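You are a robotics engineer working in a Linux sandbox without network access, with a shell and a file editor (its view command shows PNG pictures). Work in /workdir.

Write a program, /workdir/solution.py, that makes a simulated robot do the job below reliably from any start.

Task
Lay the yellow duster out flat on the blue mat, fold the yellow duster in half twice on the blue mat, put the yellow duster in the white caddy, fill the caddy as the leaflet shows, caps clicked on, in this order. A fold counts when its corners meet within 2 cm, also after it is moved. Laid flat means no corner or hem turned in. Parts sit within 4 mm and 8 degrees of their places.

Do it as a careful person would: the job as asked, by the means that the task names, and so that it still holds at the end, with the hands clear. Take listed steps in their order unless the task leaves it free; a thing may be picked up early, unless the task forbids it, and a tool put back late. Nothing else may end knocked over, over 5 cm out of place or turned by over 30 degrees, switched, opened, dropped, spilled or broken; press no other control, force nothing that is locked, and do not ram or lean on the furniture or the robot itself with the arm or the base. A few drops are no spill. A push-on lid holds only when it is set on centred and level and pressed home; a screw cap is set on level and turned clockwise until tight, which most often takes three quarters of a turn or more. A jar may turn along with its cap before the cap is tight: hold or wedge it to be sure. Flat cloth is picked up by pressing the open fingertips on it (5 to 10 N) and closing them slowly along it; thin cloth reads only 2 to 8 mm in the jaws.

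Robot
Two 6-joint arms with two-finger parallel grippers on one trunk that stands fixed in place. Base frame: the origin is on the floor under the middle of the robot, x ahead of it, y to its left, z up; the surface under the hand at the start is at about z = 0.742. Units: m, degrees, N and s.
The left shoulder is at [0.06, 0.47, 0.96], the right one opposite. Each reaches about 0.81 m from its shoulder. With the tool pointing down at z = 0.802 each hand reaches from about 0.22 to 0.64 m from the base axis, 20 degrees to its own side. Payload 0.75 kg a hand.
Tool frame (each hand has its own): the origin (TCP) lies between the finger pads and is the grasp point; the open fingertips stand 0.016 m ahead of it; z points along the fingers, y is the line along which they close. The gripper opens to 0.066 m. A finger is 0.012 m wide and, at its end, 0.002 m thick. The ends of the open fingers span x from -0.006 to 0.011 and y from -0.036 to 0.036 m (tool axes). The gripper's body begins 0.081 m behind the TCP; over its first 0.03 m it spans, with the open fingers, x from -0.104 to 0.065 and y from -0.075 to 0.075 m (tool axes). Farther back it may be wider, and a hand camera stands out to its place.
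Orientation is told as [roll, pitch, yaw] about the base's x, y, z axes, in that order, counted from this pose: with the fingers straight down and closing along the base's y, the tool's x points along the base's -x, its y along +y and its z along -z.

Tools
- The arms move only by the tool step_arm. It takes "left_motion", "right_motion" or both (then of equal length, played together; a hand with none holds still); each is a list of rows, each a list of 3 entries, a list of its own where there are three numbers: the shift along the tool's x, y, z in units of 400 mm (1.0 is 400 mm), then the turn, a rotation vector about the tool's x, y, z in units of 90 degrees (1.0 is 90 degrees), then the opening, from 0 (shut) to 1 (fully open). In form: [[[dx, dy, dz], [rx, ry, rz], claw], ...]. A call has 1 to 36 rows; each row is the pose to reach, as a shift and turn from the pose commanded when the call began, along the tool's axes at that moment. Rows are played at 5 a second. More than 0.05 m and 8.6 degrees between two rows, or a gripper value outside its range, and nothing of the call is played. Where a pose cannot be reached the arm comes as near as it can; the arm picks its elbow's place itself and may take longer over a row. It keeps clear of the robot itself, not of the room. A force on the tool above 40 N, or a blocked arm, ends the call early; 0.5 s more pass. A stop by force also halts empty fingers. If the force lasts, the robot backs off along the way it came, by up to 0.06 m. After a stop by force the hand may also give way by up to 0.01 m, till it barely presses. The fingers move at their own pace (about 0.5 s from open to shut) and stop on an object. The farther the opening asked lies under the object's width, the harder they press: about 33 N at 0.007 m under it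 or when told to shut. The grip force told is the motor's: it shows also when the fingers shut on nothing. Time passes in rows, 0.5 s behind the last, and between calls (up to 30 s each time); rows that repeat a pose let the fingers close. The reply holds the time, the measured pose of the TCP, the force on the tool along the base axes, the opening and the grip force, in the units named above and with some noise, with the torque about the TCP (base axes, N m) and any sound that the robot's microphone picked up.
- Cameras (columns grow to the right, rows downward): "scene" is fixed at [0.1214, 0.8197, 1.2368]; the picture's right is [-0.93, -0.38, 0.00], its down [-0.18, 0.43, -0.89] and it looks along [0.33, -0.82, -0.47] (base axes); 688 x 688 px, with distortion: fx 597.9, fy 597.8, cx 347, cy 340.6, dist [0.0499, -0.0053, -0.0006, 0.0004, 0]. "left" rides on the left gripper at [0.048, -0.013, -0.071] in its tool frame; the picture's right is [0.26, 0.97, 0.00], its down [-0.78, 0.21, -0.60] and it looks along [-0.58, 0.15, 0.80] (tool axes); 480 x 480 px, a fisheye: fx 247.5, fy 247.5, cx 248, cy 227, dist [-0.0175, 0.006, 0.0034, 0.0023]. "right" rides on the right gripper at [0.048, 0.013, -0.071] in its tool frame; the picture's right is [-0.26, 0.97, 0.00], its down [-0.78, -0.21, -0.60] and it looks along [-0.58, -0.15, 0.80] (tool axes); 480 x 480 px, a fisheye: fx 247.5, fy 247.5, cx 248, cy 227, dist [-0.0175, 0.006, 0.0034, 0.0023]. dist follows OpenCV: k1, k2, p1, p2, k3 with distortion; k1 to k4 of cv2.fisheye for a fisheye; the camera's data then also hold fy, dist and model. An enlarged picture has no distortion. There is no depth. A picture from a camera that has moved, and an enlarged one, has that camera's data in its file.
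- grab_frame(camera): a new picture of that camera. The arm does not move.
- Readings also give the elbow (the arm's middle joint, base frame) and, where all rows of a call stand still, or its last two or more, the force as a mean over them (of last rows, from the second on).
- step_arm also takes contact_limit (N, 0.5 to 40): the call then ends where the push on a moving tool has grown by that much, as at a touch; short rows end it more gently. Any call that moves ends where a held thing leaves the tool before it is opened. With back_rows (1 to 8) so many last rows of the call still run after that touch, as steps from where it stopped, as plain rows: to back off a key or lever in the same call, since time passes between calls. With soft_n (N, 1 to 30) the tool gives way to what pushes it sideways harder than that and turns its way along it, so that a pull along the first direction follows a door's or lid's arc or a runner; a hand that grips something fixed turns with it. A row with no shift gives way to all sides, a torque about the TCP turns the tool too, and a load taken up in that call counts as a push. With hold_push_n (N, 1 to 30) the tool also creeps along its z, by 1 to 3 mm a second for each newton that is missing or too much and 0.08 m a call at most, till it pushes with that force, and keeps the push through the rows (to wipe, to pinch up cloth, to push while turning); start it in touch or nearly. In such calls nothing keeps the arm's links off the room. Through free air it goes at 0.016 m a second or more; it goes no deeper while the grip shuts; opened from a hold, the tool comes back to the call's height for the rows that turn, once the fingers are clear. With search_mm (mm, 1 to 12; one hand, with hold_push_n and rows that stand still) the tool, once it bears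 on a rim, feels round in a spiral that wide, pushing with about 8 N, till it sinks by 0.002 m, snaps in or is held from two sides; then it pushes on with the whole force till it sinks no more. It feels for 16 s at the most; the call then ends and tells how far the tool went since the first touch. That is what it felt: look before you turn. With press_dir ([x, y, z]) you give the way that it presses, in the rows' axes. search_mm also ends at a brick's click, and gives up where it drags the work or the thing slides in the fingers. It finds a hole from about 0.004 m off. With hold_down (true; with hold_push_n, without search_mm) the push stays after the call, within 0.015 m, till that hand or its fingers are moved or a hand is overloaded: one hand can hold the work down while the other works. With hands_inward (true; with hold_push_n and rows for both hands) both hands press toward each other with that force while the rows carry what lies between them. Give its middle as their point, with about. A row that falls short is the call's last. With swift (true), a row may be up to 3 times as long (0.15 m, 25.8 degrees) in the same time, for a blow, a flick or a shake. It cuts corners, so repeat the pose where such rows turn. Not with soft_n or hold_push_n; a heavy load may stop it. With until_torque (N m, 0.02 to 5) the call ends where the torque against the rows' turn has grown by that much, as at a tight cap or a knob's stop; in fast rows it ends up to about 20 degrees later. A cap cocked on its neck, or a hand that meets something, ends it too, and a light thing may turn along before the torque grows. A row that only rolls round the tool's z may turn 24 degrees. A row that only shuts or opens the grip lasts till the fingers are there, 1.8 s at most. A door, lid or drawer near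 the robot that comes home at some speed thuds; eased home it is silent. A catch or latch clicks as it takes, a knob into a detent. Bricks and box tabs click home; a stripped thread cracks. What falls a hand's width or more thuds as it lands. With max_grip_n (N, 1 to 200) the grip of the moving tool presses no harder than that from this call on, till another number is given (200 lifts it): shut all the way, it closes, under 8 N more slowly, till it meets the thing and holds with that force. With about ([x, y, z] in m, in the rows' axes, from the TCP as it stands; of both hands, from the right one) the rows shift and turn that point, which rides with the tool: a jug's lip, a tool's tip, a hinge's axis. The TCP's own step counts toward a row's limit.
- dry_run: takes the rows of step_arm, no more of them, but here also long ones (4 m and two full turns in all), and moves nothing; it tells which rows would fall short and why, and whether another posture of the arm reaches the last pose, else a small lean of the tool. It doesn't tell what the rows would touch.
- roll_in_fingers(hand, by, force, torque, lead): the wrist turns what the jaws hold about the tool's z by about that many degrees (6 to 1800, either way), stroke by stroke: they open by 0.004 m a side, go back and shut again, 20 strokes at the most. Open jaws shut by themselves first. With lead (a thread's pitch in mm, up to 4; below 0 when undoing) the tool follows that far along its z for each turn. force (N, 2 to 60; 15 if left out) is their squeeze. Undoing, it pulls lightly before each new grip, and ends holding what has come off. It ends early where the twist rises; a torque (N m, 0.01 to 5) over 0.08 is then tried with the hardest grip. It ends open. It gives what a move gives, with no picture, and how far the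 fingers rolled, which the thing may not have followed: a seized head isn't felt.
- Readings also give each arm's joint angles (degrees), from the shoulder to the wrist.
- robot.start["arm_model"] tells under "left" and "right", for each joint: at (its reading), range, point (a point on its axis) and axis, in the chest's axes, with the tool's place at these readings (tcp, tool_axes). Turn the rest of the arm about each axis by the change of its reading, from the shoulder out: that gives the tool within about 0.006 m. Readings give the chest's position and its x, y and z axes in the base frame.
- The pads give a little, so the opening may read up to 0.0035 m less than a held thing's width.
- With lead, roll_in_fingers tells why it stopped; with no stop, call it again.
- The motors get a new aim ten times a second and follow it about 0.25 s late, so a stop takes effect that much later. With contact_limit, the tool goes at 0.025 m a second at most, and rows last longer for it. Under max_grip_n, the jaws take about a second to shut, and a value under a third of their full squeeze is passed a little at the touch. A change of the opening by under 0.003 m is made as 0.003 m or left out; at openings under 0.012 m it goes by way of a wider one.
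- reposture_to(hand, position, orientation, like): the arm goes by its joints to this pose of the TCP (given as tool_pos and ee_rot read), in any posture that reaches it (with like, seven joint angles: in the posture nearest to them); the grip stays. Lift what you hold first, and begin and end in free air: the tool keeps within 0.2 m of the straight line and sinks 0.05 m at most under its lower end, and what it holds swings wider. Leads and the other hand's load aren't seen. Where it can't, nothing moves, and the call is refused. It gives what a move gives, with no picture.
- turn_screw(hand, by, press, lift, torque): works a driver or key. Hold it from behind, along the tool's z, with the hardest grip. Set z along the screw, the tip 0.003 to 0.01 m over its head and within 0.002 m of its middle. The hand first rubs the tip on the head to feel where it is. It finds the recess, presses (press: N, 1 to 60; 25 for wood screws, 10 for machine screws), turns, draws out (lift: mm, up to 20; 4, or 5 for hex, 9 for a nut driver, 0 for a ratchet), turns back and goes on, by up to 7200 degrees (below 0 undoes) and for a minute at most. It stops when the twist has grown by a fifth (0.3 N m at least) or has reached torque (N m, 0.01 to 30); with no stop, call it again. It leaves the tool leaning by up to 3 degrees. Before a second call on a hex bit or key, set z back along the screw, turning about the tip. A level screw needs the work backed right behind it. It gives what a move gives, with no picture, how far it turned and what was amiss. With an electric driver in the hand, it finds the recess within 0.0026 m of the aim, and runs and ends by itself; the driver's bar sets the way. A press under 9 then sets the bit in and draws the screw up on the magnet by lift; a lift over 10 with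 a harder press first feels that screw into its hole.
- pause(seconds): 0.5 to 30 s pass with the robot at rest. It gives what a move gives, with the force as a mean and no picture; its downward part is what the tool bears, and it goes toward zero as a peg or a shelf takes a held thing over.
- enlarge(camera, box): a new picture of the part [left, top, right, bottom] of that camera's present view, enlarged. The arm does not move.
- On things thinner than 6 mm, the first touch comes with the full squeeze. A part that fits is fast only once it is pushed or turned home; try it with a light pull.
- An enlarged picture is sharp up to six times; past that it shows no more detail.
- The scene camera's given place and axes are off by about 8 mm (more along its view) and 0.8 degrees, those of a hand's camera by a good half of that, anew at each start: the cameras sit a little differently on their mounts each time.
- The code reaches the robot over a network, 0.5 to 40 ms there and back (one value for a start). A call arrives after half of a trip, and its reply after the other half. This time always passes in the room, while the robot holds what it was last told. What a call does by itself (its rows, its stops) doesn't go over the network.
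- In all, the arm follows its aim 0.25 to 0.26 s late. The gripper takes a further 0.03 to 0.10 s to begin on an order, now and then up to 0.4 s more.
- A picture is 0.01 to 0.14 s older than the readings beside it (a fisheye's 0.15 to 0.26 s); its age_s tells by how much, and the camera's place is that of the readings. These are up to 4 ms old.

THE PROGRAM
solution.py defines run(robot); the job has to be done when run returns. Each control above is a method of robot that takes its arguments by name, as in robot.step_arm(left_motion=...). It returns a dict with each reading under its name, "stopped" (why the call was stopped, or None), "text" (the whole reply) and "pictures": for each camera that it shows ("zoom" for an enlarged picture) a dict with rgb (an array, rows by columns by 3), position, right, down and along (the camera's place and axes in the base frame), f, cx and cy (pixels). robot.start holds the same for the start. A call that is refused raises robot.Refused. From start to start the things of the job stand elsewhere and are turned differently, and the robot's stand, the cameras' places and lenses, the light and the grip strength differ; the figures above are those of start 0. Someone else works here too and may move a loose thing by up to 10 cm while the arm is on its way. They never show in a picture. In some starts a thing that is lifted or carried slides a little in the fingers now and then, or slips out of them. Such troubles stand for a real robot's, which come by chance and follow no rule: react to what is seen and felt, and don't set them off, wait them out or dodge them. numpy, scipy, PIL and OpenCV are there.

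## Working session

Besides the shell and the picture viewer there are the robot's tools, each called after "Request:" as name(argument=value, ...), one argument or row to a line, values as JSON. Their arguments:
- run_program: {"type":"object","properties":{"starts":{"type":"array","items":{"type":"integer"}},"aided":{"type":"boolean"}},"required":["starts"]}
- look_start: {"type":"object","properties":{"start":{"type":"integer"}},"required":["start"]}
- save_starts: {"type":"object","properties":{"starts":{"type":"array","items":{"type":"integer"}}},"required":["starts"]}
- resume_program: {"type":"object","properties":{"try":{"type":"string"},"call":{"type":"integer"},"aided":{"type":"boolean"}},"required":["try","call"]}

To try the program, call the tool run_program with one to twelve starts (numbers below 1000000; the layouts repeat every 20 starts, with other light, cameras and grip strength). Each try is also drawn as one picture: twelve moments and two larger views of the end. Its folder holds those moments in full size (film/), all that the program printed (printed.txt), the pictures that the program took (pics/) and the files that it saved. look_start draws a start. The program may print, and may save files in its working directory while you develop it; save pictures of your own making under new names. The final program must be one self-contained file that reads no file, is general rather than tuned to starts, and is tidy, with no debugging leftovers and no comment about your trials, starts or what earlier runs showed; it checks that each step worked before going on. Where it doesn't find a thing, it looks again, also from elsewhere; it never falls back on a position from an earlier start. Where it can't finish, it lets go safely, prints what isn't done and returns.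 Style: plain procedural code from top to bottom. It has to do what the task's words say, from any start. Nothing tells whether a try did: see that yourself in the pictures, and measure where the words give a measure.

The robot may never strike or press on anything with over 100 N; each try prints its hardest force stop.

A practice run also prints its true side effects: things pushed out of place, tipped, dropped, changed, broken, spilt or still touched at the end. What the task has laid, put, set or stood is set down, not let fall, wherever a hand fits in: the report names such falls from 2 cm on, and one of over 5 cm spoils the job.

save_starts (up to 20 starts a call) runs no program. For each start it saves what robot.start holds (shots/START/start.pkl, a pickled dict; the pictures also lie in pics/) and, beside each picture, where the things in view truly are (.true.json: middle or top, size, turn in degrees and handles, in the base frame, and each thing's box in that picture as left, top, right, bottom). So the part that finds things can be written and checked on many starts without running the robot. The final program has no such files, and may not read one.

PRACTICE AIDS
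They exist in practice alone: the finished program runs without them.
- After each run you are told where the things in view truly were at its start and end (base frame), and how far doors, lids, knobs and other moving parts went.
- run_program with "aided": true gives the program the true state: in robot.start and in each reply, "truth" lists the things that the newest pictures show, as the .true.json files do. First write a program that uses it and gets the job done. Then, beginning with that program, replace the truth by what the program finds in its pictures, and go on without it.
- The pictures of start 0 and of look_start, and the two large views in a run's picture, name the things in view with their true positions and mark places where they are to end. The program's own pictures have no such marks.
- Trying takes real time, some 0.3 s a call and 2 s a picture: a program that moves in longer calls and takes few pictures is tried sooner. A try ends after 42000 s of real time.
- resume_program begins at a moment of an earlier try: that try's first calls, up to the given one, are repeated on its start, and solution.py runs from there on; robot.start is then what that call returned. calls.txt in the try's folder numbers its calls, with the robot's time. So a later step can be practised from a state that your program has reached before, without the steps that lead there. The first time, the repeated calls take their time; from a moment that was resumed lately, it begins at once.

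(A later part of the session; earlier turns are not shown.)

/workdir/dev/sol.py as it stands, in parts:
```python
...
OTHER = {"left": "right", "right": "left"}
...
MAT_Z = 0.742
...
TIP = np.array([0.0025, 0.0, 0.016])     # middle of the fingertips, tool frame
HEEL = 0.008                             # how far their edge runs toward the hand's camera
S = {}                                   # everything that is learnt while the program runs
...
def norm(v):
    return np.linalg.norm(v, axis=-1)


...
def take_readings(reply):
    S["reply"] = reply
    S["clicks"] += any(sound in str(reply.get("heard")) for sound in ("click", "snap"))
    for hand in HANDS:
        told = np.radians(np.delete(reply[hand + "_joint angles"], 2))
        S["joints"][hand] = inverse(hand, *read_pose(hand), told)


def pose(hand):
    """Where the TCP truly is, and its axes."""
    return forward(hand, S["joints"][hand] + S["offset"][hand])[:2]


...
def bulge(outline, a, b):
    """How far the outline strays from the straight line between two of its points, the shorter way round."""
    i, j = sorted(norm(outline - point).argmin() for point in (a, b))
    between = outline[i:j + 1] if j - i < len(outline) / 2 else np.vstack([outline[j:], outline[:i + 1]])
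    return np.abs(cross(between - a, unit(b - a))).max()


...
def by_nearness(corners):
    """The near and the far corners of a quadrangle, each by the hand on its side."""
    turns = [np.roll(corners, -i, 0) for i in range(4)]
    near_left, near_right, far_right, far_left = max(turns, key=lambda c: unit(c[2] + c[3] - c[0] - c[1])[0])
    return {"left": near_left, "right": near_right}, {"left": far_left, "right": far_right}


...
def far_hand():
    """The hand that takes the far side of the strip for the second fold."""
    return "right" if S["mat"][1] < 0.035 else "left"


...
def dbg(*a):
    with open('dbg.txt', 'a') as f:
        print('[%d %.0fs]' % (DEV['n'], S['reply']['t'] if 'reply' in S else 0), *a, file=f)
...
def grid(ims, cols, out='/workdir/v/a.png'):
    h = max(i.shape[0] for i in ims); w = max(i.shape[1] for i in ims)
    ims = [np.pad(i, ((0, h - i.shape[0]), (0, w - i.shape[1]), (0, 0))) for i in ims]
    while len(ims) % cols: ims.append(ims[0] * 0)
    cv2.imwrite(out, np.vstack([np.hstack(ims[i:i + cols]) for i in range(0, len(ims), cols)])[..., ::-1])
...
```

```bash
cd /workdir; sed -i 's/len(nips)!=2/len(nips)<2/; s/tip(nips\[1\],outer)/tip(nips[-1],outer)/; s/byn\[nips\[1\]\]/byn[nips[-1]]/' dev/stat43.py dev/stat44.py; python3 dev/stat44.py '061_*' '062_*' '063_*' | grep -v ' r  ' ; python3 dev/stat42.py left '063_*' | cut -c1-190
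```

```text
    run     far      sx      sy  d_true d_below   d_top   d_box  d_near   d_far      d1     dsf     ndr      N0      bm      sn      bx    head      wC       x       y
061t5561 l   -15.0     6.0     0.9    -0.5     0.4    -1.2    -2.4    -0.2    -5.1     3.6     2.2     1.9     0.0    -3.9    -2.5    -0.4     8.8    36.6     7.8
061t5562 l    -7.0    13.0    -2.3    -2.8    -2.8    -1.8    -3.5    -3.4    -1.9     1.5     0.8     6.0     2.5    -3.5    -3.5     0.7     9.8    30.6     7.1
061t5572 l   -18.0     3.0    -1.2     1.0     1.5    -0.8    -0.7    -0.6    -5.4     3.0     1.8     0.4    -0.0    -3.3    -3.8     0.4     9.2    30.6     8.0
061t5572 l    -1.0    41.0     1.3     0.9     1.3     1.4     1.1     2.1     2.8     3.3     0.8     3.5     2.1    -1.8    -0.4    -2.9    11.5    31.3     9.1
061t5578 l    -3.0    -2.0     3.7     2.3     2.8     3.3     4.6     3.8     3.5     2.4     1.2     0.9    -0.5    -2.4    -0.3     0.0     9.7    32.0     6.0
062t5581 l   -13.0    11.0     1.2     3.9     3.4     1.3     0.2    -0.2    -2.6     2.7     1.4    -0.3    -1.7    -5.6    -4.1     3.1     7.6    36.5     7.7
062t5585 l     0.0     2.0    -7.0    -9.7    -7.9    -6.4    -8.1    -5.7   -11.4     3.0     3.1     7.4     3.0    -6.1    -4.8     0.2     9.0    30.1     7.8
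062t5598 l     4.0     4.0    -0.9     3.0     5.7    -0.1     0.1    -0.8    -3.6     1.8     1.9     6.3     6.5     2.6     3.9     3.7     1.5    30.2     3.9
063t5601 l     9.0     1.0     3.3     2.4     2.9     3.3     3.1     2.7     3.7     5.3    -1.3     3.1     0.5    -3.1    -0.3    -0.4     7.3    37.6     8.4
063t5602 l     1.0     0.0     2.1     2.1     1.6     2.1     1.9    -0.1     0.5     6.0     2.9     3.6     2.0    -3.9    -3.7     0.4    10.0    30.5     7.2
063t5605 l     1.0     6.0     0.9    -0.4     0.5    -0.9     1.4    -7.6    -5.3     5.6     3.5     5.5     2.5    -2.7    -1.8    -0.4    10.1    30.6     8.1
063t5612 l    13.0     5.0     0.9     1.8     1.8     0.0     0.8    -4.2    -1.8     5.8     2.8     3.5     0.5    -2.5    -2.8    -0.4     8.0    30.4     7.9
063t5618 l    19.0     7.0     6.9     5.2     4.2     7.4     6.7     7.7     2.4     6.6     2.4     2.0     1.6    -0.9     0.8    -2.4     2.0    31.1     6.5
063t5622 l    19.0    15.0     0.8    -0.5    -0.0     0.4    -0.1     0.5    -3.8     5.8     4.4     3.1     0.5    -5.0    -3.7    -1.3     9.8    30.6     7.6
063t5625 l    21.0     2.0    -0.8     0.2    -0.3    -1.8    -1.7    -1.5    -2.1     3.1     2.7     7.5     3.5    -0.5     2.0    -0.5     8.5    30.6     7.8
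063t5632 l     6.0     9.0     4.3     3.5     3.9     4.1     4.6     2.4    -1.0     6.0     2.2     2.8     0.6    -1.3    -1.5    -4.2     8.5    29.6     9.3
063t5638 l    20.0     3.0     5.6     4.2     6.5     6.4     5.7     5.9     4.5     7.3     0.8     3.3     1.5    -1.6     0.3     0.5     7.4    31.9     5.8
063t5638 l    21.0    10.0     4.8     4.8     5.3     6.8     3.8     6.1     1.4     6.7     2.2    -0.1     0.0    -3.0    -2.4    -0.5     9.2    31.8     6.2
l 18 4.3 12.4
   d_true [1.68 1.97] res 11.2 zero at -1.2
   d_below [1.08 2.99] res 11.8 zero at -2.8
   d_top [1.12 2.36] res 11.8 zero at -2.1
   d_box [1.69 2.08] res 11.0 zero at -1.2
   d_near [1.5  2.82] res 11.2 zero at -1.9
   d_far [1.2  3.81] res 11.4 zero at -3.2
   d1 [1.22 5.99] res 11.4 zero at -4.9
   dsf [  4.36 -15.02] res 9.5 zero at 3.4
r 23 -2.3 9.3
   d_true [ 1.29 -7.53] res 7.5 zero at 5.9
   d_below [ 1.35 -7.4 ] res 7.5 zero at 5.5
   d_top [ 1.13 -6.07] res 7.9 zero at 5.4
   d_box [ 0.98 -5.69] res 8.7 zero at 5.8
   d_near [ 1.13 -5.68] res 8.2 zero at 5.0
   d_far [ 0.1  -2.55] res 9.3 zero at 25.8
   d1 [ 0.83 -7.66] res 8.5 zero at 9.3
   dsf [-0.22 -2.02] res 9.3 zero at -9.0
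063t5601  w4.2 w7.3 w7.3/4.2
    lifted B1 373,-54,4  T1-B1 9,-2,2 B2-B1 -3,273,-1 T2-B2 6,0,1  l tip 524,91,25 z [0.21, -0.0, -0.98] w2.0  r tip 385,80,27 z [0.66, 0.08, -0.74] w3.9
      hang B1 375,172,11  T1-B1 10,-15,1 B2-B1 12,7,5 T2-B2 2,17,4  l tip 525,172,159 z [0.21, 0.07, -0.98] w2.0  r tip 384,172,159 z [0.68, 0.42, -0.6] w3.9
      down B1 375,139,2  T1-B1 7,-9,-1 B2-B1 9,1,4 T2-B2 3,1,5  l tip 525,0,20 z [0.33, -0.18, -0.93] w2.0  r tip 384,0,20 z [0.68, 0.09, -0.73] w3.6
     FOLD2 B1 375,139,2  T1-B1 7,-9,-1 B2-B1 9,1,4 T2-B2 3,1,5
063t5602  w2.9 w1.7 w10/2.8
    lifted B1 299,-66,1  T1-B1 9,1,9 B2-B1 -6,274,3 T2-B2 7,-5,1  l tip 455,80,25 z [0.21, 0.0, -0.98] w7.3  r tip 318,71,27 z [0.67, 0.0, -0.74] w2.8
      hang B1 302,218,9  T1-B1 5,-26,0 B2-B1 2,3,6 T2-B2 3,-2,19  l tip 457,201,159 z [0.21, 0.07, -0.98] w7.3  r tip 316,201,159 z [0.6, 0.48, -0.64] w2.8
      down B1 291,135,7  T1-B1 5,-8,-6 B2-B1 1,0,1 T2-B2 -1,-11,-2  l tip 457,0,20 z [0.21, -0.01, -0.98] w7.3  r tip 316,0,20 z [0.67, 0.02, -0.74] w2.7
     FOLD2 B1 291,135,7  T1-B1 5,-8,-6 B2-B1 1,0,1 T2-B2 -1,-11,-2
063t5605  w3.6 w10.1 w10.1/3.6
    lifted B1 295,-52,7  T1-B1 6,-4,1 B2-B1 2,268,-1 T2-B2 12,-3,-1  l tip 454,88,25 z [0.21, 0.0, -0.98] w8.5  r tip 318,80,27 z [0.67, 0.0, -0.74] w3.6
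      hang B1 304,203,8  T1-B1 6,-3,0 B2-B1 6,14,2 T2-B2 3,1,10  l tip 456,201,159 z [0.21, 0.07, -0.98] w8.5  r tip 317,201,159 z [0.64, 0.47, -0.61] w3.4
      down B1 296,130,2  T1-B1 3,-5,-1 B2-B1 1,5,9 T2-B2 2,-4,1  l tip 456,0,20 z [0.21, -0.01, -0.98] w8.5  r tip 317,0,20 z [0.67, 0.03, -0.74] w3.2
     FOLD2 B1 296,130,1  T1-B1 3,-5,0 B2-B1 1,6,10 T2-B2 2,-4,1
063t5612  w3.2 w8 w8/3.2
    lifted B1 298,-58,1  T1-B1 9,0,5 B2-B1 -2,274,0 T2-B2 4,-2,7  l tip 450,84,25 z [0.21, -0.0, -0.98] w2.0  r tip 314,75,27 z [0.67, -0.0, -0.74] w3.2
      hang B1 302,222,13  T1-B1 7,-16,-4 B2-B1 19,-8,0 T2-B2 -3,19,10  l tip 451,203,159 z [0.21, 0.07, -0.98] w2.0  r tip 312,203,159 z [0.6, 0.48, -0.64] w3.2
      down B1 304,133,3  T1-B1 6,-4,-2 B2-B1 13,6,0 T2-B2 4,1,11  l tip 451,0,20 z [0.25, 0.03, -0.97] w2.0  r tip 312,0,20 z [0.67, 0.02, -0.74] w3.2
     FOLD2 B1 304,134,3  T1-B1 6,-5,-2 B2-B1 13,5,0 T2-B2 3,1,11
063t5618  w3.3 w6.3 w2/3.3
    lifted B1 295,-68,8  T1-B1 2,-4,1 B2-B1 26,270,-1 T2-B2 7,1,3  l tip 459,68,25 z [0.21, -0.01, -0.98] w2.0  r tip 320,62,27 z [0.67, -0.03, -0.74] w3.3
      hang B1 305,202,17  T1-B1 6,-13,-4 B2-B1 24,14,4 T2-B2 3,12,2  l tip 461,201,159 z [0.21, 0.07, -0.98] w2.0  r tip 319,201,159 z [0.67, 0.46, -0.59] w3.0
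      down B1 305,129,8  T1-B1 3,-2,-7 B2-B1 18,7,2 T2-B2 6,5,4  l tip 461,0,20 z [0.25, -0.02, -0.97] w2.0  r tip 319,0,20 z [0.67, 0.01, -0.75] w3.0
     FOLD2 B1 305,129,8  T1-B1 2,-1,-7 B2-B1 19,7,2 T2-B2 6,5,4
063t5622  w3.8 w1.8 w9.8/3.8
    lifted B1 288,-59,2  T1-B1 8,3,8 B2-B1 15,271,-1 T2-B2 11,-1,8  l tip 457,78,25 z [0.21, -0.0, -0.98] w8.8  r tip 319,73,27 z [0.67, -0.01, -0.74] w3.8
      hang B1 295,212,13  T1-B1 4,-13,5 B2-B1 14,2,-1 T2-B2 2,13,8  l tip 459,201,159 z [0.21, 0.07, -0.98] w8.8  r tip 317,201,159 z [0.63, 0.47, -0.62] w3.8
      down B1 297,127,8  T1-B1 3,-5,-7 B2-B1 20,15,-1 T2-B2 4,-4,8  l tip 459,0,20 z [0.25, -0.01, -0.97] w2.4  r tip 317,0,20 z [0.67, 0.03, -0.74] w3.5
     FOLD2 B1 297,127,8  T1-B1 3,-5,-7 B2-B1 19,15,-1 T2-B2 5,-4,9
063t5625  w3.7 w0 w8.5/3.7
    lifted B1 291,-57,1  T1-B1 4,-3,1 B2-B1 22,271,6 T2-B2 9,2,-2  l tip 449,87,25 z [0.21, -0.0, -0.98] w2.0  r tip 316,77,27 z [0.67, -0.0, -0.74] w3.5
      hang B1 303,226,19  T1-B1 1,-16,-11 B2-B1 22,0,2 T2-B2 9,-3,-1  l tip 451,202,159 z [0.21, 0.07, -0.98] w2.0  r tip 314,202,159 z [0.67, 0.46, -0.58] w3.5
      down B1 294,127,18  T1-B1 -3,-2,-16 B2-B1 21,1,-1 T2-B2 8,12,-3  l tip 451,0,20 z [0.25, 0.03, -0.97] w2.0  r tip 314,0,20 z [0.67, 0.01, -0.74] w3.2
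     FOLD2 B1 294,128,18  T1-B1 -3,-2,-15 B2-B1 21,2,-2 T2-B2 9,11,-3
063t5632  w3.7 w8.5 w8.5/3.7
    lifted B1 282,-45,1  T1-B1 4,2,6 B2-B1 15,274,4 T2-B2 4,-2,1  l tip 443,91,25 z [0.21, -0.01, -0.98] w1.9  r tip 307,89,27 z [0.67, 0.04, -0.74] w3.7
      hang B1 294,202,12  T1-B1 18,-17,2 B2-B1 15,17,5 T2-B2 6,15,3  l tip 444,206,159 z [0.21, 0.07, -0.98] w1.9  r tip 305,206,159 z [0.57, 0.5, -0.66] w3.3
      down B1 292,133,2  T1-B1 13,-4,-1 B2-B1 6,9,6 T2-B2 4,1,1  l tip 444,0,20 z [0.21, 0.03, -0.98] w1.9  r tip 305,0,20 z [0.64, 0.1, -0.77] w3.3
     FOLD2 B1 291,133,1  T1-B1 14,-4,0 B2-B1 6,9,6 T2-B2 4,2,1
063t5638  w3 w7.4 w7.4/3
    lifted B1 308,-80,7  T1-B1 5,-3,0 B2-B1 9,274,-3 T2-B2 11,1,3  l tip 465,68,25 z [0.21, 0.0, -0.98] w1.8  r tip 329,55,27 z [0.67, 0.0, -0.74] w3.0
      hang B1 307,208,16  T1-B1 9,-10,-5 B2-B1 18,0,8 T2-B2 10,21,1  l tip 467,197,159 z [0.21, 0.07, -0.98] w1.8  r tip 327,197,159 z [0.68, 0.45, -0.58] w3.0
      down B1 309,135,1  T1-B1 11,-2,0 B2-B1 19,3,8 T2-B2 15,4,3  l tip 467,0,20 z [0.25, -0.02, -0.97] w1.8  r tip 327,0,20 z [0.68, 0.0, -0.74] w3.0
     FOLD2 B1 310,134,1  T1-B1 10,-1,0 B2-B1 20,3,8 T2-B2 14,5,3
063t5638  w4.1 w9.2 w9.2/3.9
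    lifted B1 302,-75,2  T1-B1 7,-3,0 B2-B1 9,272,1 T2-B2 11,0,4  l tip 462,66,25 z [0.21, -0.0, -0.98] w7.8  r tip 326,57,27 z [0.67, -0.02, -0.74] w3.9
      hang B1 307,198,16  T1-B1 2,0,-4 B2-B1 13,12,-3 T2-B2 5,11,7  l tip 464,198,159 z [0.21, 0.07, -0.98] w7.8  r tip 324,198,159 z [0.68, 0.45, -0.58] w3.7
      down B1 303,130,3  T1-B1 0,-4,-2 B2-B1 21,10,3 T2-B2 7,0,4  l tip 464,0,20 z [0.25, -0.02, -0.97] w2.3  r tip 324,0,20 z [0.68, 0.01, -0.74] w3.5
     FOLD2 B1 303,130,3  T1-B1 0,-4,-2 B2-B1 21,10,3 T2-B2 7,0,5
```

View /workdir/v/a.png

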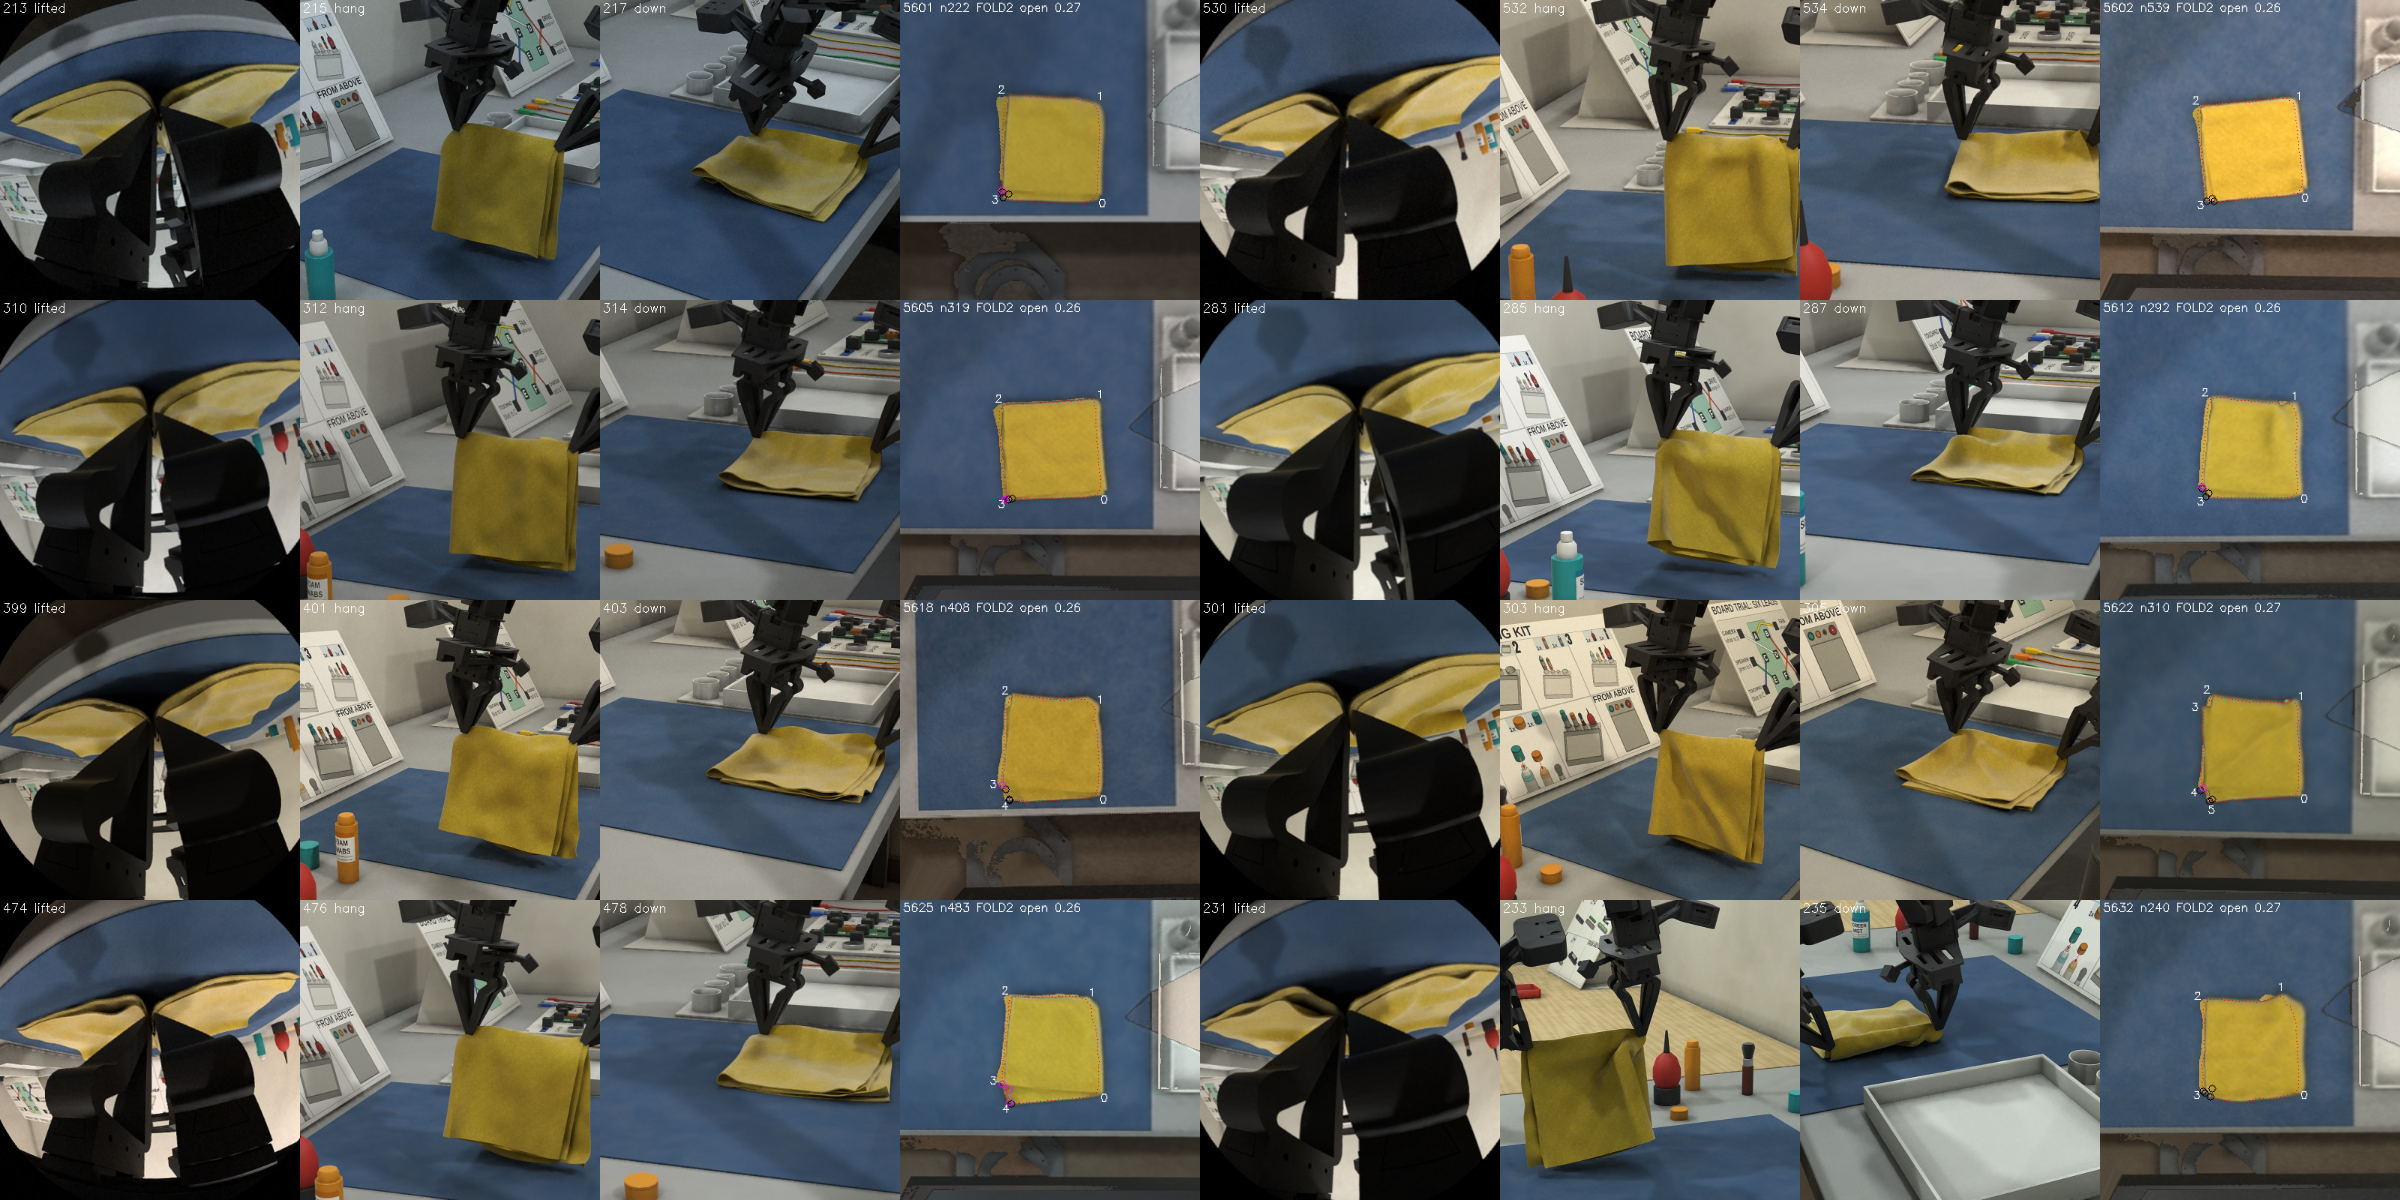

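```bash
cd /workdir; cat > dev/stat46.py <<'E'
import sys,glob,os,re
sys.path.insert(0,'/workdir/dev')
from sol import *
rows=[]
for d in sorted(sum([glob.glob('/workdir/runs/'+p) for p in sys.argv[1:]],[])):
    log,st=pickle.load(open(d+'/log.pkl','rb')); S.clear(); S.update(st); S['tables']={}; S.setdefault('adrift',set()); byn={l['n']:l for l in log}; on=False
    inner=OTHER[far_hand()]
    def heel(n):
        take_readings(byn[n]); p,R=pose(inner); return (p+R@[HEEL,0,TIP[2]])*1000
    for l in open(d+'/dbg.txt'):
        t=re.match(r'\[(\d+) (\d+)s\] (.*)',l)
        if not t: continue
        n,_,r=t.groups(); n=int(n)
        if r.startswith('ORDER'): o=eval(r[6:])
        m=re.match(r'T (\w+) ([\d.]+) (\[[^\]]*\]) (\[\[.*\]\])',r)
        if m and m[1]=='ALIGNED': on=True; bs=[]; hs=[]; A=np.array(eval(m[4]))[o]
        if not on: continue
        if r.startswith('hem'): bs.append(int(r.split()[-1]))
        if r.startswith('heel'): hs.append(float(r.split()[1])); hz=float(r.split()[-1]); nh=n
        if r.startswith('nip'):
            q=re.match(r"nip \('\w', (\d+), -?\d+, ([\d.]+)",r); on=False
            if not hs or not bs: continue
            h0,h1,h2=heel(nh),heel(nh+1),heel(n); F=byn[nh+1][inner+'_force']
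            rows.append((inner[0],float(q[2])*1000,d[-13:-10]+d[-5:],int(q[1]),bs[-1],len(bs),hs[-1],len(hs),hs[-1]-bs[-1],hz,*(h1-h0),*(h2-h1),*F,(A[0]-A[1])[0]/2+(A[3]-A[2])[0]/2))
print('hand w run tilt bare nb heel nh h-b hz | bias move | nip move | F | T-B')
for r in sorted(rows): print('%s %4.1f %s %d b%2d (%d) h%5.1f (%d) %5.1f z%5.1f |%5.1f%5.1f%5.1f |%5.1f%5.1f%5.1f |%5.1f%5.1f%5.1f |%5.1f'%r)
E
python3 dev/stat46.py '061_*' '062_*' '063_*'; git -C /workdir status 2>/dev/null | head -1
```

```text
Traceback (most recent call last):
  File "/workdir/dev/stat46.py", line 23, in <module>
    h0,h1,h2=heel(nh),heel(nh+1),heel(n); F=byn[nh+1][inner+'_force']
             ~~~~^^^^
  File "/workdir/dev/stat46.py", line 9, in heel
    take_readings(byn[n]); p,R=pose(inner); return (p+R@[HEEL,0,TIP[2]])*1000
    ~~~~~~~~~~~~~^^^^^^^^
  File "/workdir/dev/sol.py", line 230, in take_readings
    told = np.radians(np.delete(reply[hand + "_joint angles"], 2))
                                ~~~~~^^^^^^^^^^^^^^^^^^^^^^^^
KeyError: 'left_joint angles'
```

```bash
cd /workdir; sed -i "s/h0,h1,h2=heel(nh),/h0,h1,h2=heel(nh-1),/" dev/stat46.py; python3 dev/stat46.py '061_*' '062_*' '063_*'
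```

```text
hand w run tilt bare nb heel nh h-b hz | bias move | nip move | F | T-B
l  0.0 061t5563 42 b 6 (1) h  4.0 (3)  -2.0 z  2.4 |  2.6 -3.2  0.0 |  3.6 -2.6  0.1 | -9.0 14.0 14.5 |  2.0
l  0.0 061t5566 42 b 8 (3) h  1.7 (3)  -6.3 z  1.9 |  0.5 -0.7 -0.1 |  3.5 -0.5  0.1 | -4.4  8.0 10.4 | -2.5
l  0.7 063t5603 42 b 9 (1) h  7.5 (2)  -1.5 z  2.2 |  1.9 -2.4 -0.1 |  3.0 -3.2 -0.1 | -7.0 12.7 14.3 |  4.0
l  2.4 062t5587 42 b 6 (1) h  8.2 (2)   2.2 z  1.1 |  1.6 -1.7  0.1 |  2.1 -3.1  0.1 | -5.3  7.8 12.9 |  0.5
l  2.4 062t5590 42 b 9 (2) h  5.6 (3)  -3.4 z -0.4 |  0.5 -0.6  0.0 |  3.7 -3.8 -0.1 | -6.0  8.3 12.2 | -1.5
l  2.6 062t5587 42 b28 (4) h  9.2 (3) -18.8 z  0.2 |  1.2 -2.6  0.4 |  7.0 -1.0  0.1 | -6.1  7.6 10.8 | -0.5
l  2.7 061t5560 42 b 6 (3) h -6.2 (3) -12.2 z  2.0 |  0.1 -0.2  0.0 |  2.2 -5.0  0.4 | -4.6  9.4 14.0 |  0.5
l  2.9 062t5599 42 b 6 (1) h  7.9 (1)   1.9 z  1.4 |  2.3 -1.2 -0.1 |  3.4  0.3 -0.2 | -4.2  6.2  9.0 |  3.0
l  3.1 061t5564 42 b 9 (4) h  4.2 (3)  -4.8 z  2.4 |  0.5 -0.9 -0.2 |  1.5 -5.0  0.4 | -6.8 10.9 14.3 |  1.5
l  3.1 063t5609 42 b10 (1) h  7.1 (1)  -2.9 z  1.5 |  0.9 -1.3  0.1 |  3.3 -3.9  0.2 | -6.3 10.3 14.0 |  4.0
l  3.4 061t5577 42 b 8 (2) h  5.0 (1)  -3.0 z  1.4 |  0.9 -1.2 -0.3 |  4.5 -1.4  0.0 | -6.8 12.1 12.1 |  2.0
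l  3.5 062t5596 42 b 9 (4) h  8.1 (2)  -0.9 z  0.0 |  1.6 -1.8  0.1 |  1.9 -4.7 -0.1 | -6.2 11.2 12.6 | -1.0
l  3.6 062t5597 42 b 6 (2) h  7.4 (1)   1.4 z  1.4 |  0.1 -0.6 -0.3 |  4.1 -0.9  0.0 | -5.8  7.6 10.8 |  1.5
l  3.6 062t5597 42 b 8 (2) h  6.5 (3)  -1.5 z  1.3 |  0.8 -1.0 -0.3 |  2.8 -4.2  0.1 | -6.2 13.0 12.2 |  0.0
l  3.6 063t5603 45 b 8 (2) h  7.2 (1)  -0.8 z  2.4 |  0.7 -0.6  0.2 |  4.3 -0.3  0.1 | -7.3 11.5 13.1 |  0.0
l  3.7 061t5566 42 b 8 (1) h  6.2 (3)  -1.8 z  1.9 |  2.2 -3.1  0.2 |  2.9 -2.4 -0.2 | -6.4 11.7 11.6 |  1.0
l  3.7 062t5590 42 b 6 (2) h  4.5 (3)  -1.5 z -0.5 |  0.6 -0.7  0.1 |  3.0 -3.4  0.2 | -6.1  8.7 12.5 | -1.5
l  3.8 062t5591 42 b 7 (2) h  8.9 (2)   1.9 z  1.0 |  0.9 -0.6 -0.2 |  3.8 -2.8  0.2 | -6.4 10.2 11.2 | -2.0
l  3.9 061t5560 36 b 8 (2) h  5.0 (1)  -3.0 z  1.8 |  0.7 -1.3 -0.1 |  1.7 -3.7  0.2 | -7.5 12.2 14.1 | -2.0
l  3.9 061t5568 42 b 6 (3) h  5.7 (2)  -0.3 z  1.6 |  1.3 -1.5 -0.3 |  3.5 -3.3  0.4 | -6.8  9.4 12.9 |  1.0
l  4.0 061t5563 45 b 9 (2) h  4.5 (1)  -4.5 z  3.1 |  0.1 -0.1 -0.1 |  4.0 -2.6  0.2 | -7.1 13.8 11.8 | -7.0
l  4.0 061t5574 42 b 7 (4) h  3.7 (2)  -3.3 z  0.1 |  0.1 -0.4  0.0 |  1.8 -3.9  0.3 | -5.4 12.7 12.2 |  1.0
l  4.0 062t5595 42 b 8 (1) h  6.7 (1)  -1.3 z  0.7 |  1.2 -1.5 -0.2 |  2.5 -2.5  0.1 | -4.9 10.8 11.8 |  3.0
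l  4.1 062t5583 45 b 6 (1) h  9.2 (1)   3.2 z  2.2 |  1.9 -2.7  0.1 |  3.0 -0.5 -0.1 | -4.4  4.0 10.1 |  1.5
l  4.1 062t5590 42 b 9 (1) h  9.1 (2)   0.1 z -0.4 |  1.4 -2.6 -0.0 |  2.1 -3.4  0.3 | -5.3  9.9 11.8 |  2.5
l  4.3 061t5574 42 b 8 (2) h  4.7 (2)  -3.3 z  0.5 |  1.4 -2.3 -0.1 |  3.6 -3.0  0.1 | -6.3 12.0 11.7 |  3.5
l  4.5 062t5593 42 b 7 (1) h  8.7 (1)   1.7 z  2.8 |  1.3 -2.0 -0.1 |  2.7 -5.5  0.2 | -7.4 12.5 15.6 |  1.0
l  5.8 062t5583 45 b 8 (1) h 10.0 (1)   2.0 z  2.2 |  1.3 -2.9  0.2 |  2.8  0.7  0.1 | -5.4  4.5  9.9 |  5.0
r  0.0 062t5598 42 b 6 (1) h -0.6 (3)  -6.6 z -3.1 |  1.9  3.1 -0.1 |  0.3  1.4 -0.3 | -4.8-12.0  9.4 |  1.5
r  0.0 063t5618 42 b26 (4) h 20.0 (4)  -6.0 z-10.1 |  4.2 -1.0 -0.3 |  0.8  0.8  0.2 | -3.9 -4.6  3.0 | -2.5
r  2.1 061t5572 42 b 7 (1) h  5.2 (2)  -1.8 z  0.9 | -0.0  0.2  0.0 |  6.3  0.5  0.1 | -4.6 -6.8 10.5 |  1.0
r  2.2 062t5598 42 b 7 (1) h  9.0 (2)   2.0 z -1.9 |  0.2  0.0 -0.2 |  3.1 -0.2 -0.2 | -5.0-10.4  8.2 |  1.0
r  2.2 063t5601 42 b 8 (2) h  7.5 (3)  -0.5 z -1.0 |  1.0  1.5 -0.3 |  3.6  2.1  0.2 | -7.2-12.4 11.2 |  3.5
r  2.2 063t5632 42 b 9 (2) h  9.0 (1)   0.0 z  1.0 |  0.5  0.8 -0.0 |  2.8  2.0 -0.1 | -4.2-11.9 10.8 |  0.5
r  2.3 061t5572 33 b 7 (1) h  3.7 (1)  -3.3 z  0.2 |  0.2  0.3 -0.0 |  1.4  1.8 -0.0 | -4.8-11.5 10.8 |  3.5
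r  2.3 061t5578 30 b 8 (2) h  2.7 (3)  -5.3 z -1.7 |  2.1  3.2  0.1 |  3.2  1.2  0.0 | -4.9 -8.2  8.6 |  3.0
r  2.3 063t5602 42 b 9 (2) h  8.1 (1)  -0.9 z  2.1 |  0.4  0.3 -0.1 |  3.4  3.3  0.1 | -6.1 -9.4 12.3 |  8.0
r  2.3 063t5638 42 b 7 (2) h  8.4 (2)   1.4 z -0.7 |  1.8  2.9 -0.1 |  3.4  3.7 -0.1 | -6.5-13.1 10.1 |  0.5
r  2.5 061t5562 42 b 6 (2) h  5.2 (2)  -0.8 z  2.0 |  0.9  1.0 -0.1 |  5.3  0.8  0.2 | -4.6 -7.1 10.9 |  0.5
r  2.5 062t5581 42 b 6 (3) h  5.9 (3)  -0.1 z -0.2 |  1.2  1.7 -0.2 |  3.6  1.4  0.3 | -5.4-10.3 10.5 |  0.0
r  2.5 063t5605 42 b 9 (2) h  9.2 (1)   0.2 z  3.3 |  0.8  1.1 -0.1 |  3.0  2.3 -0.1 | -6.5-12.7 12.3 |  0.0
r  2.5 063t5621 42 b 8 (4) h  7.2 (2)  -0.8 z -0.6 |  1.1  1.8  0.0 |  2.4  2.4  0.3 | -6.9-13.0 10.9 | -1.0
r  2.6 063t5602 42 b 9 (2) h  6.2 (1)  -2.8 z  2.2 |  1.2  1.0 -0.1 |  3.9  1.7 -0.1 | -4.7-12.7 11.5 |  2.0
r  2.9 063t5602 42 b 9 (4) h  8.5 (1)  -0.5 z  2.2 |  0.3  0.3 -0.1 |  3.6  2.9  0.2 | -6.3-12.8 13.0 |  1.0
r  2.9 063t5621 42 b 9 (2) h  6.7 (2)  -2.3 z -0.5 |  1.5  1.9  0.0 |  2.8  2.5  1.8 | -6.3-11.8 10.9 |  0.0
r  3.0 062t5581 42 b 8 (2) h  7.1 (3)  -0.9 z -0.3 |  1.0  1.3  0.0 |  3.1  1.6  0.1 | -6.1-12.2 11.0 |  3.5
r  3.0 063t5638 42 b 7 (1) h  6.7 (2)  -0.3 z -0.9 |  0.5  0.4 -0.2 |  5.2  0.9  0.3 | -5.7-10.4  9.2 |  3.0
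r  3.2 061t5561 42 b 8 (2) h  3.5 (3)  -4.5 z -0.2 |  1.0  1.6  0.0 |  3.5  2.2  0.3 | -7.1-11.0 11.9 | -2.5
r  3.2 063t5612 42 b 9 (3) h  6.2 (1)  -2.8 z  0.7 |  2.0  3.0  0.0 |  3.2  2.8  0.3 | -6.7-13.2 12.3 |  1.5
r  3.3 063t5618 42 b 8 (1) h  7.7 (2)  -0.3 z -2.2 |  1.2  1.7  0.2 |  2.7  2.3  0.1 | -3.9 -7.5  8.9 |  1.5
r  3.6 063t5605 42 b 9 (1) h 10.0 (1)   1.0 z  3.2 |  1.3  2.3  0.1 |  3.8  3.4 -0.1 | -5.9-14.4 14.0 |  2.0
r  3.7 062t5585 42 b 6 (1) h  6.2 (2)   0.2 z  3.5 |  1.5  1.7 -0.2 |  2.9  3.1  0.3 | -5.3-12.7 11.9 |  3.0
r  3.7 063t5625 42 b 7 (2) h  7.4 (1)   0.4 z  2.9 |  2.8  4.2  0.0 |  2.7  2.7  0.1 | -5.1-12.7 13.0 |  2.5
r  3.7 063t5632 42 b 7 (2) h  7.0 (1)   0.0 z  0.8 |  0.8  0.9  0.3 |  2.5  2.0 -0.1 | -5.0-13.2 10.5 | -1.0
r  3.8 063t5622 42 b 7 (3) h  9.0 (1)   2.0 z  2.0 |  1.2  1.7  0.0 |  2.4  4.3 -0.0 | -5.2-12.8 11.7 | -2.5
r  4.1 063t5638 42 b 7 (2) h  6.4 (2)  -0.6 z -1.0 |  1.4  2.5  0.0 |  2.8  2.2  0.3 | -6.2-12.2 11.3 | -2.0
r  4.2 063t5601 42 b 6 (1) h  6.6 (2)   0.6 z -1.0 |  0.8  1.3 -0.1 |  5.3 -1.3  0.1 | -6.1-11.8 10.6 |  1.5
r  4.4 062t5598 42 b 7 (1) h  8.4 (2)   1.4 z -1.7 |  1.8  2.6  0.2 |  2.2  2.0 -0.4 | -5.4 -8.7 10.7 |  9.0
```

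```bash
cd /workdir; cat > dev/stat47.py <<'E'
import sys,glob,os,re
sys.path.insert(0,'/workdir/dev')
from sol import *
ims=[]
for d in sorted(sum([glob.glob('/workdir/runs/'+p) for p in sys.argv[1:]],[])):
    L=open(d+'/dbg.txt').read().split('\n'); prev=None
    for i,l in enumerate(L):
        t=re.match(r'\[(\d+) (\d+)s\] STEP \d+ (\w+) ([\d.]+)',l)
        if not t: continue
        if t[3]=='smoothed' and float(t[4])>0.975 and 'ROUND' not in L[i+2]:
            f=d+'/cloth_%04d.pkl'%int(t[1])
            if not os.path.exists(f): continue
            c=pickle.load(open(f,'rb')); near,far=by_nearness(c['corners']); C=[near['left'],near['right'],far['right'],far['left']]
            sides=list(zip(C,C[1:]+C[:1])); T=c['true']; T=[T[norm(T[:,:2]-p).argmin()] for p in C]
            ang=[min([(norm(tip['at']-p),tip['angle']) for tip in c['tips']]) for p in C]
            print(d[-4:],t[1],c['tag'],t[4],'open',c['open'],'len',[round(norm(a-b)*1000) for a,b in sides],'true',[round(norm(a-b)*1000) for a,b in zip(T,T[1:]+T[:1])],'bulge',[round(bulge(c['outline'],a,b)*1000) for a,b in sides],'ang',['%d/%d'%(a[0]*1000,a[1]) for a in ang],'z',[round((p[2]-MAT_Z)*1000) for p in T])
            if prev!='smoothed' or c['tag']!='smooth': ims.append(cv2.imread(d+'/snap_%04d.png'%int(t[1]))[...,::-1])
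        prev=t[3]
grid(ims[:24],6)
E
python3 dev/stat47.py '063_*'
```

```text
5601 370 smooth 0.999 open 0.97 len [308, 310, 311, 310] true [308, 313, 305, 307] bulge [4, 4, 6, 10] ang ['1/89', '5/93', '6/107', '5/104'] z [10, 8, 8, 15]
5602 251 smooth 1.03 open 1.0 len [291, 322, 319, 321] true [292, 318, 316, 307] bulge [2, 3, 8, 23] ang ['4/116', '3/86', '4/85', '7/96'] z [1, 4, 5, 1]
5602 269 smooth 1.02 open 0.99 len [291, 318, 317, 319] true [288, 314, 316, 302] bulge [3, 3, 6, 21] ang ['6/115', '4/100', '5/86', '7/94'] z [1, 6, 6, 1]
5602 288 toward 1.022 open 0.99 len [288, 320, 322, 317] true [290, 315, 318, 303] bulge [2, 4, 5, 22] ang ['5/114', '4/94', '4/86', '7/96'] z [1, 5, 8, 1]
5603 144 smooth 1.005 open 0.98 len [317, 292, 319, 318] true [306, 293, 317, 311] bulge [11, 3, 8, 7] ang ['6/90', '5/97', '5/104', '7/82'] z [6, 1, 1, 9]
5603 162 smooth 1.006 open 0.98 len [316, 296, 315, 317] true [305, 295, 313, 311] bulge [10, 5, 5, 4] ang ['4/95', '4/95', '5/105', '6/88'] z [6, 1, 1, 9]
5603 180 toward 1.007 open 0.98 len [315, 295, 317, 318] true [307, 289, 316, 312] bulge [8, 4, 7, 3] ang ['5/95', '4/94', '4/98', '5/82'] z [6, 1, 1, 8]
5603 215 smooth 1.013 open 0.98 len [302, 310, 317, 320] true [296, 303, 312, 314] bulge [4, 9, 4, 5] ang ['4/91', '4/118', '3/106', '4/89'] z [4, 1, 1, 8]
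5603 233 smooth 1.011 open 0.99 len [309, 302, 318, 321] true [301, 298, 314, 313] bulge [6, 5, 9, 4] ang ['4/96', '13/129', '2/106', '7/92'] z [4, 1, 1, 8]
5605 239 smooth 0.991 open 0.99 len [301, 307, 314, 321] true [307, 312, 317, 316] bulge [5, 5, 6, 2] ang ['5/92', '2/89', '5/110', '7/104'] z [1, 11, 1, 1]
5609 132 smooth 1.003 open 0.98 len [295, 313, 312, 314] true [286, 311, 316, 314] bulge [3, 7, 3, 7] ang ['1/89', '4/94', '3/105', '4/104'] z [9, 1, 1, 1]
5609 151 smooth 1.016 open 0.99 len [303, 317, 316, 315] true [287, 313, 317, 317] bulge [4, 7, 5, 5] ang ['1/89', '5/98', '5/102', '7/114'] z [5, 1, 1, 1]
5609 170 toward 1.021 open 0.98 len [302, 315, 315, 322] true [287, 313, 316, 319] bulge [3, 7, 5, 5] ang ['0/84', '5/97', '6/98', '8/110'] z [4, 1, 1, 1]
5609 207 smooth 1.01 open 1.0 len [300, 316, 315, 322] true [299, 302, 318, 319] bulge [5, 5, 6, 4] ang ['3/85', '5/88', '6/95', '9/121'] z [3, 1, 1, 1]
5609 224 smooth 1.013 open 1.0 len [303, 316, 317, 321] true [300, 302, 318, 319] bulge [5, 5, 4, 3] ang ['4/83', '5/91', '4/97', '7/115'] z [3, 1, 1, 1]
5609 243 toward 1.013 open 1.0 len [302, 316, 317, 323] true [300, 301, 317, 319] bulge [5, 5, 3, 7] ang ['4/85', '5/92', '3/94', '6/105'] z [4, 1, 1, 1]
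5609 278 smooth 1.011 open 1.0 len [300, 315, 317, 321] true [298, 304, 316, 317] bulge [4, 6, 5, 4] ang ['3/81', '4/94', '3/88', '7/110'] z [4, 1, 1, 1]
5609 293 smooth 1.014 open 1.0 len [302, 316, 313, 320] true [300, 303, 316, 317] bulge [3, 7, 5, 5] ang ['2/85', '4/97', '2/90', '6/110'] z [5, 1, 1, 1]
5609 309 pair 1.007 open 1.0 len [302, 316, 315, 319] true [301, 303, 316, 318] bulge [3, 5, 4, 3] ang ['2/81', '5/93', '5/93', '5/100'] z [5, 1, 1, 1]
5618 323 smooth 1.007 open 0.98 len [319, 315, 304, 310] true [312, 308, 306, 309] bulge [3, 12, 6, 6] ang ['4/94', '2/87', '4/114', '10/102'] z [9, 7, 10, 1]
5621 115 smooth 1.015 open 0.98 len [314, 305, 315, 316] true [307, 290, 316, 314] bulge [8, 11, 4, 4] ang ['2/86', '6/97', '2/93', '5/93'] z [4, 1, 1, 5]
5621 128 smooth 1.003 open 0.97 len [315, 305, 317, 312] true [310, 288, 316, 315] bulge [10, 6, 5, 5] ang ['2/87', '6/88', '3/93', '6/90'] z [5, 1, 1, 5]
5621 142 toward 1.013 open 0.97 len [315, 304, 317, 316] true [312, 285, 315, 317] bulge [10, 9, 5, 3] ang ['1/82', '6/93', '1/94', '5/92'] z [4, 1, 1, 6]
5621 177 smooth 1.004 open 0.98 len [312, 300, 316, 315] true [307, 286, 316, 313] bulge [6, 5, 4, 5] ang ['3/82', '7/103', '4/94', '2/91'] z [1, 1, 1, 6]
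5621 191 smooth 0.999 open 0.97 len [310, 306, 317, 312] true [310, 288, 315, 314] bulge [9, 4, 7, 5] ang ['3/81', '6/93', '4/97', '5/94'] z [1, 1, 1, 6]
5621 205 toward 1.003 open 0.96 len [312, 306, 320, 317] true [310, 288, 314, 314] bulge [8, 4, 5, 4] ang ['3/84', '6/95', '5/94', '3/79'] z [1, 1, 1, 6]
5621 275 smooth 1.015 open 0.96 len [305, 313, 317, 307] true [309, 302, 311, 313] bulge [4, 4, 11, 5] ang ['2/91', '5/96', '3/105', '2/97'] z [10, 8, 19, 7]
5622 132 smooth 0.995 open 0.98 len [308, 300, 314, 304] true [290, 308, 314, 316] bulge [15, 4, 5, 5] ang ['3/69', '6/118', '6/94', '2/102'] z [8, 8, 1, 4]
5622 150 smooth 1.021 open 1.0 len [314, 298, 318, 316] true [299, 307, 317, 316] bulge [15, 4, 4, 4] ang ['0/80', '5/107', '5/98', '5/96'] z [10, 8, 1, 7]
5622 170 toward 1.021 open 0.99 len [312, 300, 317, 317] true [300, 309, 314, 317] bulge [16, 5, 5, 4] ang ['3/80', '4/124', '5/94', '6/108'] z [8, 5, 1, 5]
5622 209 smooth 1.002 open 0.99 len [306, 314, 322, 302] true [305, 315, 318, 312] bulge [4, 5, 6, 5] ang ['1/79', '4/100', '5/93', '6/115'] z [9, 7, 1, 4]
5625 156 smooth 1.002 open 0.97 len [298, 315, 315, 322] true [290, 307, 315, 317] bulge [3, 12, 5, 5] ang ['4/87', '4/92', '3/96', '5/97'] z [5, 1, 1, 7]
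5625 176 smooth 1.002 open 0.98 len [305, 318, 311, 318] true [288, 311, 313, 315] bulge [4, 8, 4, 4] ang ['5/84', '5/88', '4/101', '1/95'] z [5, 1, 1, 6]
5625 195 toward 1.004 open 0.98 len [299, 314, 317, 317] true [288, 311, 315, 316] bulge [3, 8, 6, 5] ang ['6/93', '3/91', '5/95', '8/106'] z [4, 1, 1, 6]
5625 256 smooth 0.985 open 0.96 len [289, 314, 319, 304] true [264, 308, 318, 311] bulge [6, 8, 6, 10] ang ['2/91', '5/93', '5/103', '3/103'] z [1, 1, 3, 5]
5625 351 pair 0.98 open 0.96 len [301, 315, 319, 301] true [267, 304, 317, 301] bulge [6, 9, 6, 6] ang ['7/99', '4/102', '8/100', '5/101'] z [14, 1, 3, 4]
5638 445 smooth 0.985 open 0.98 len [304, 312, 316, 303] true [314, 313, 314, 303] bulge [3, 5, 9, 5] ang ['5/85', '4/87', '4/95', '2/87'] z [9, 1, 1, 1]
```

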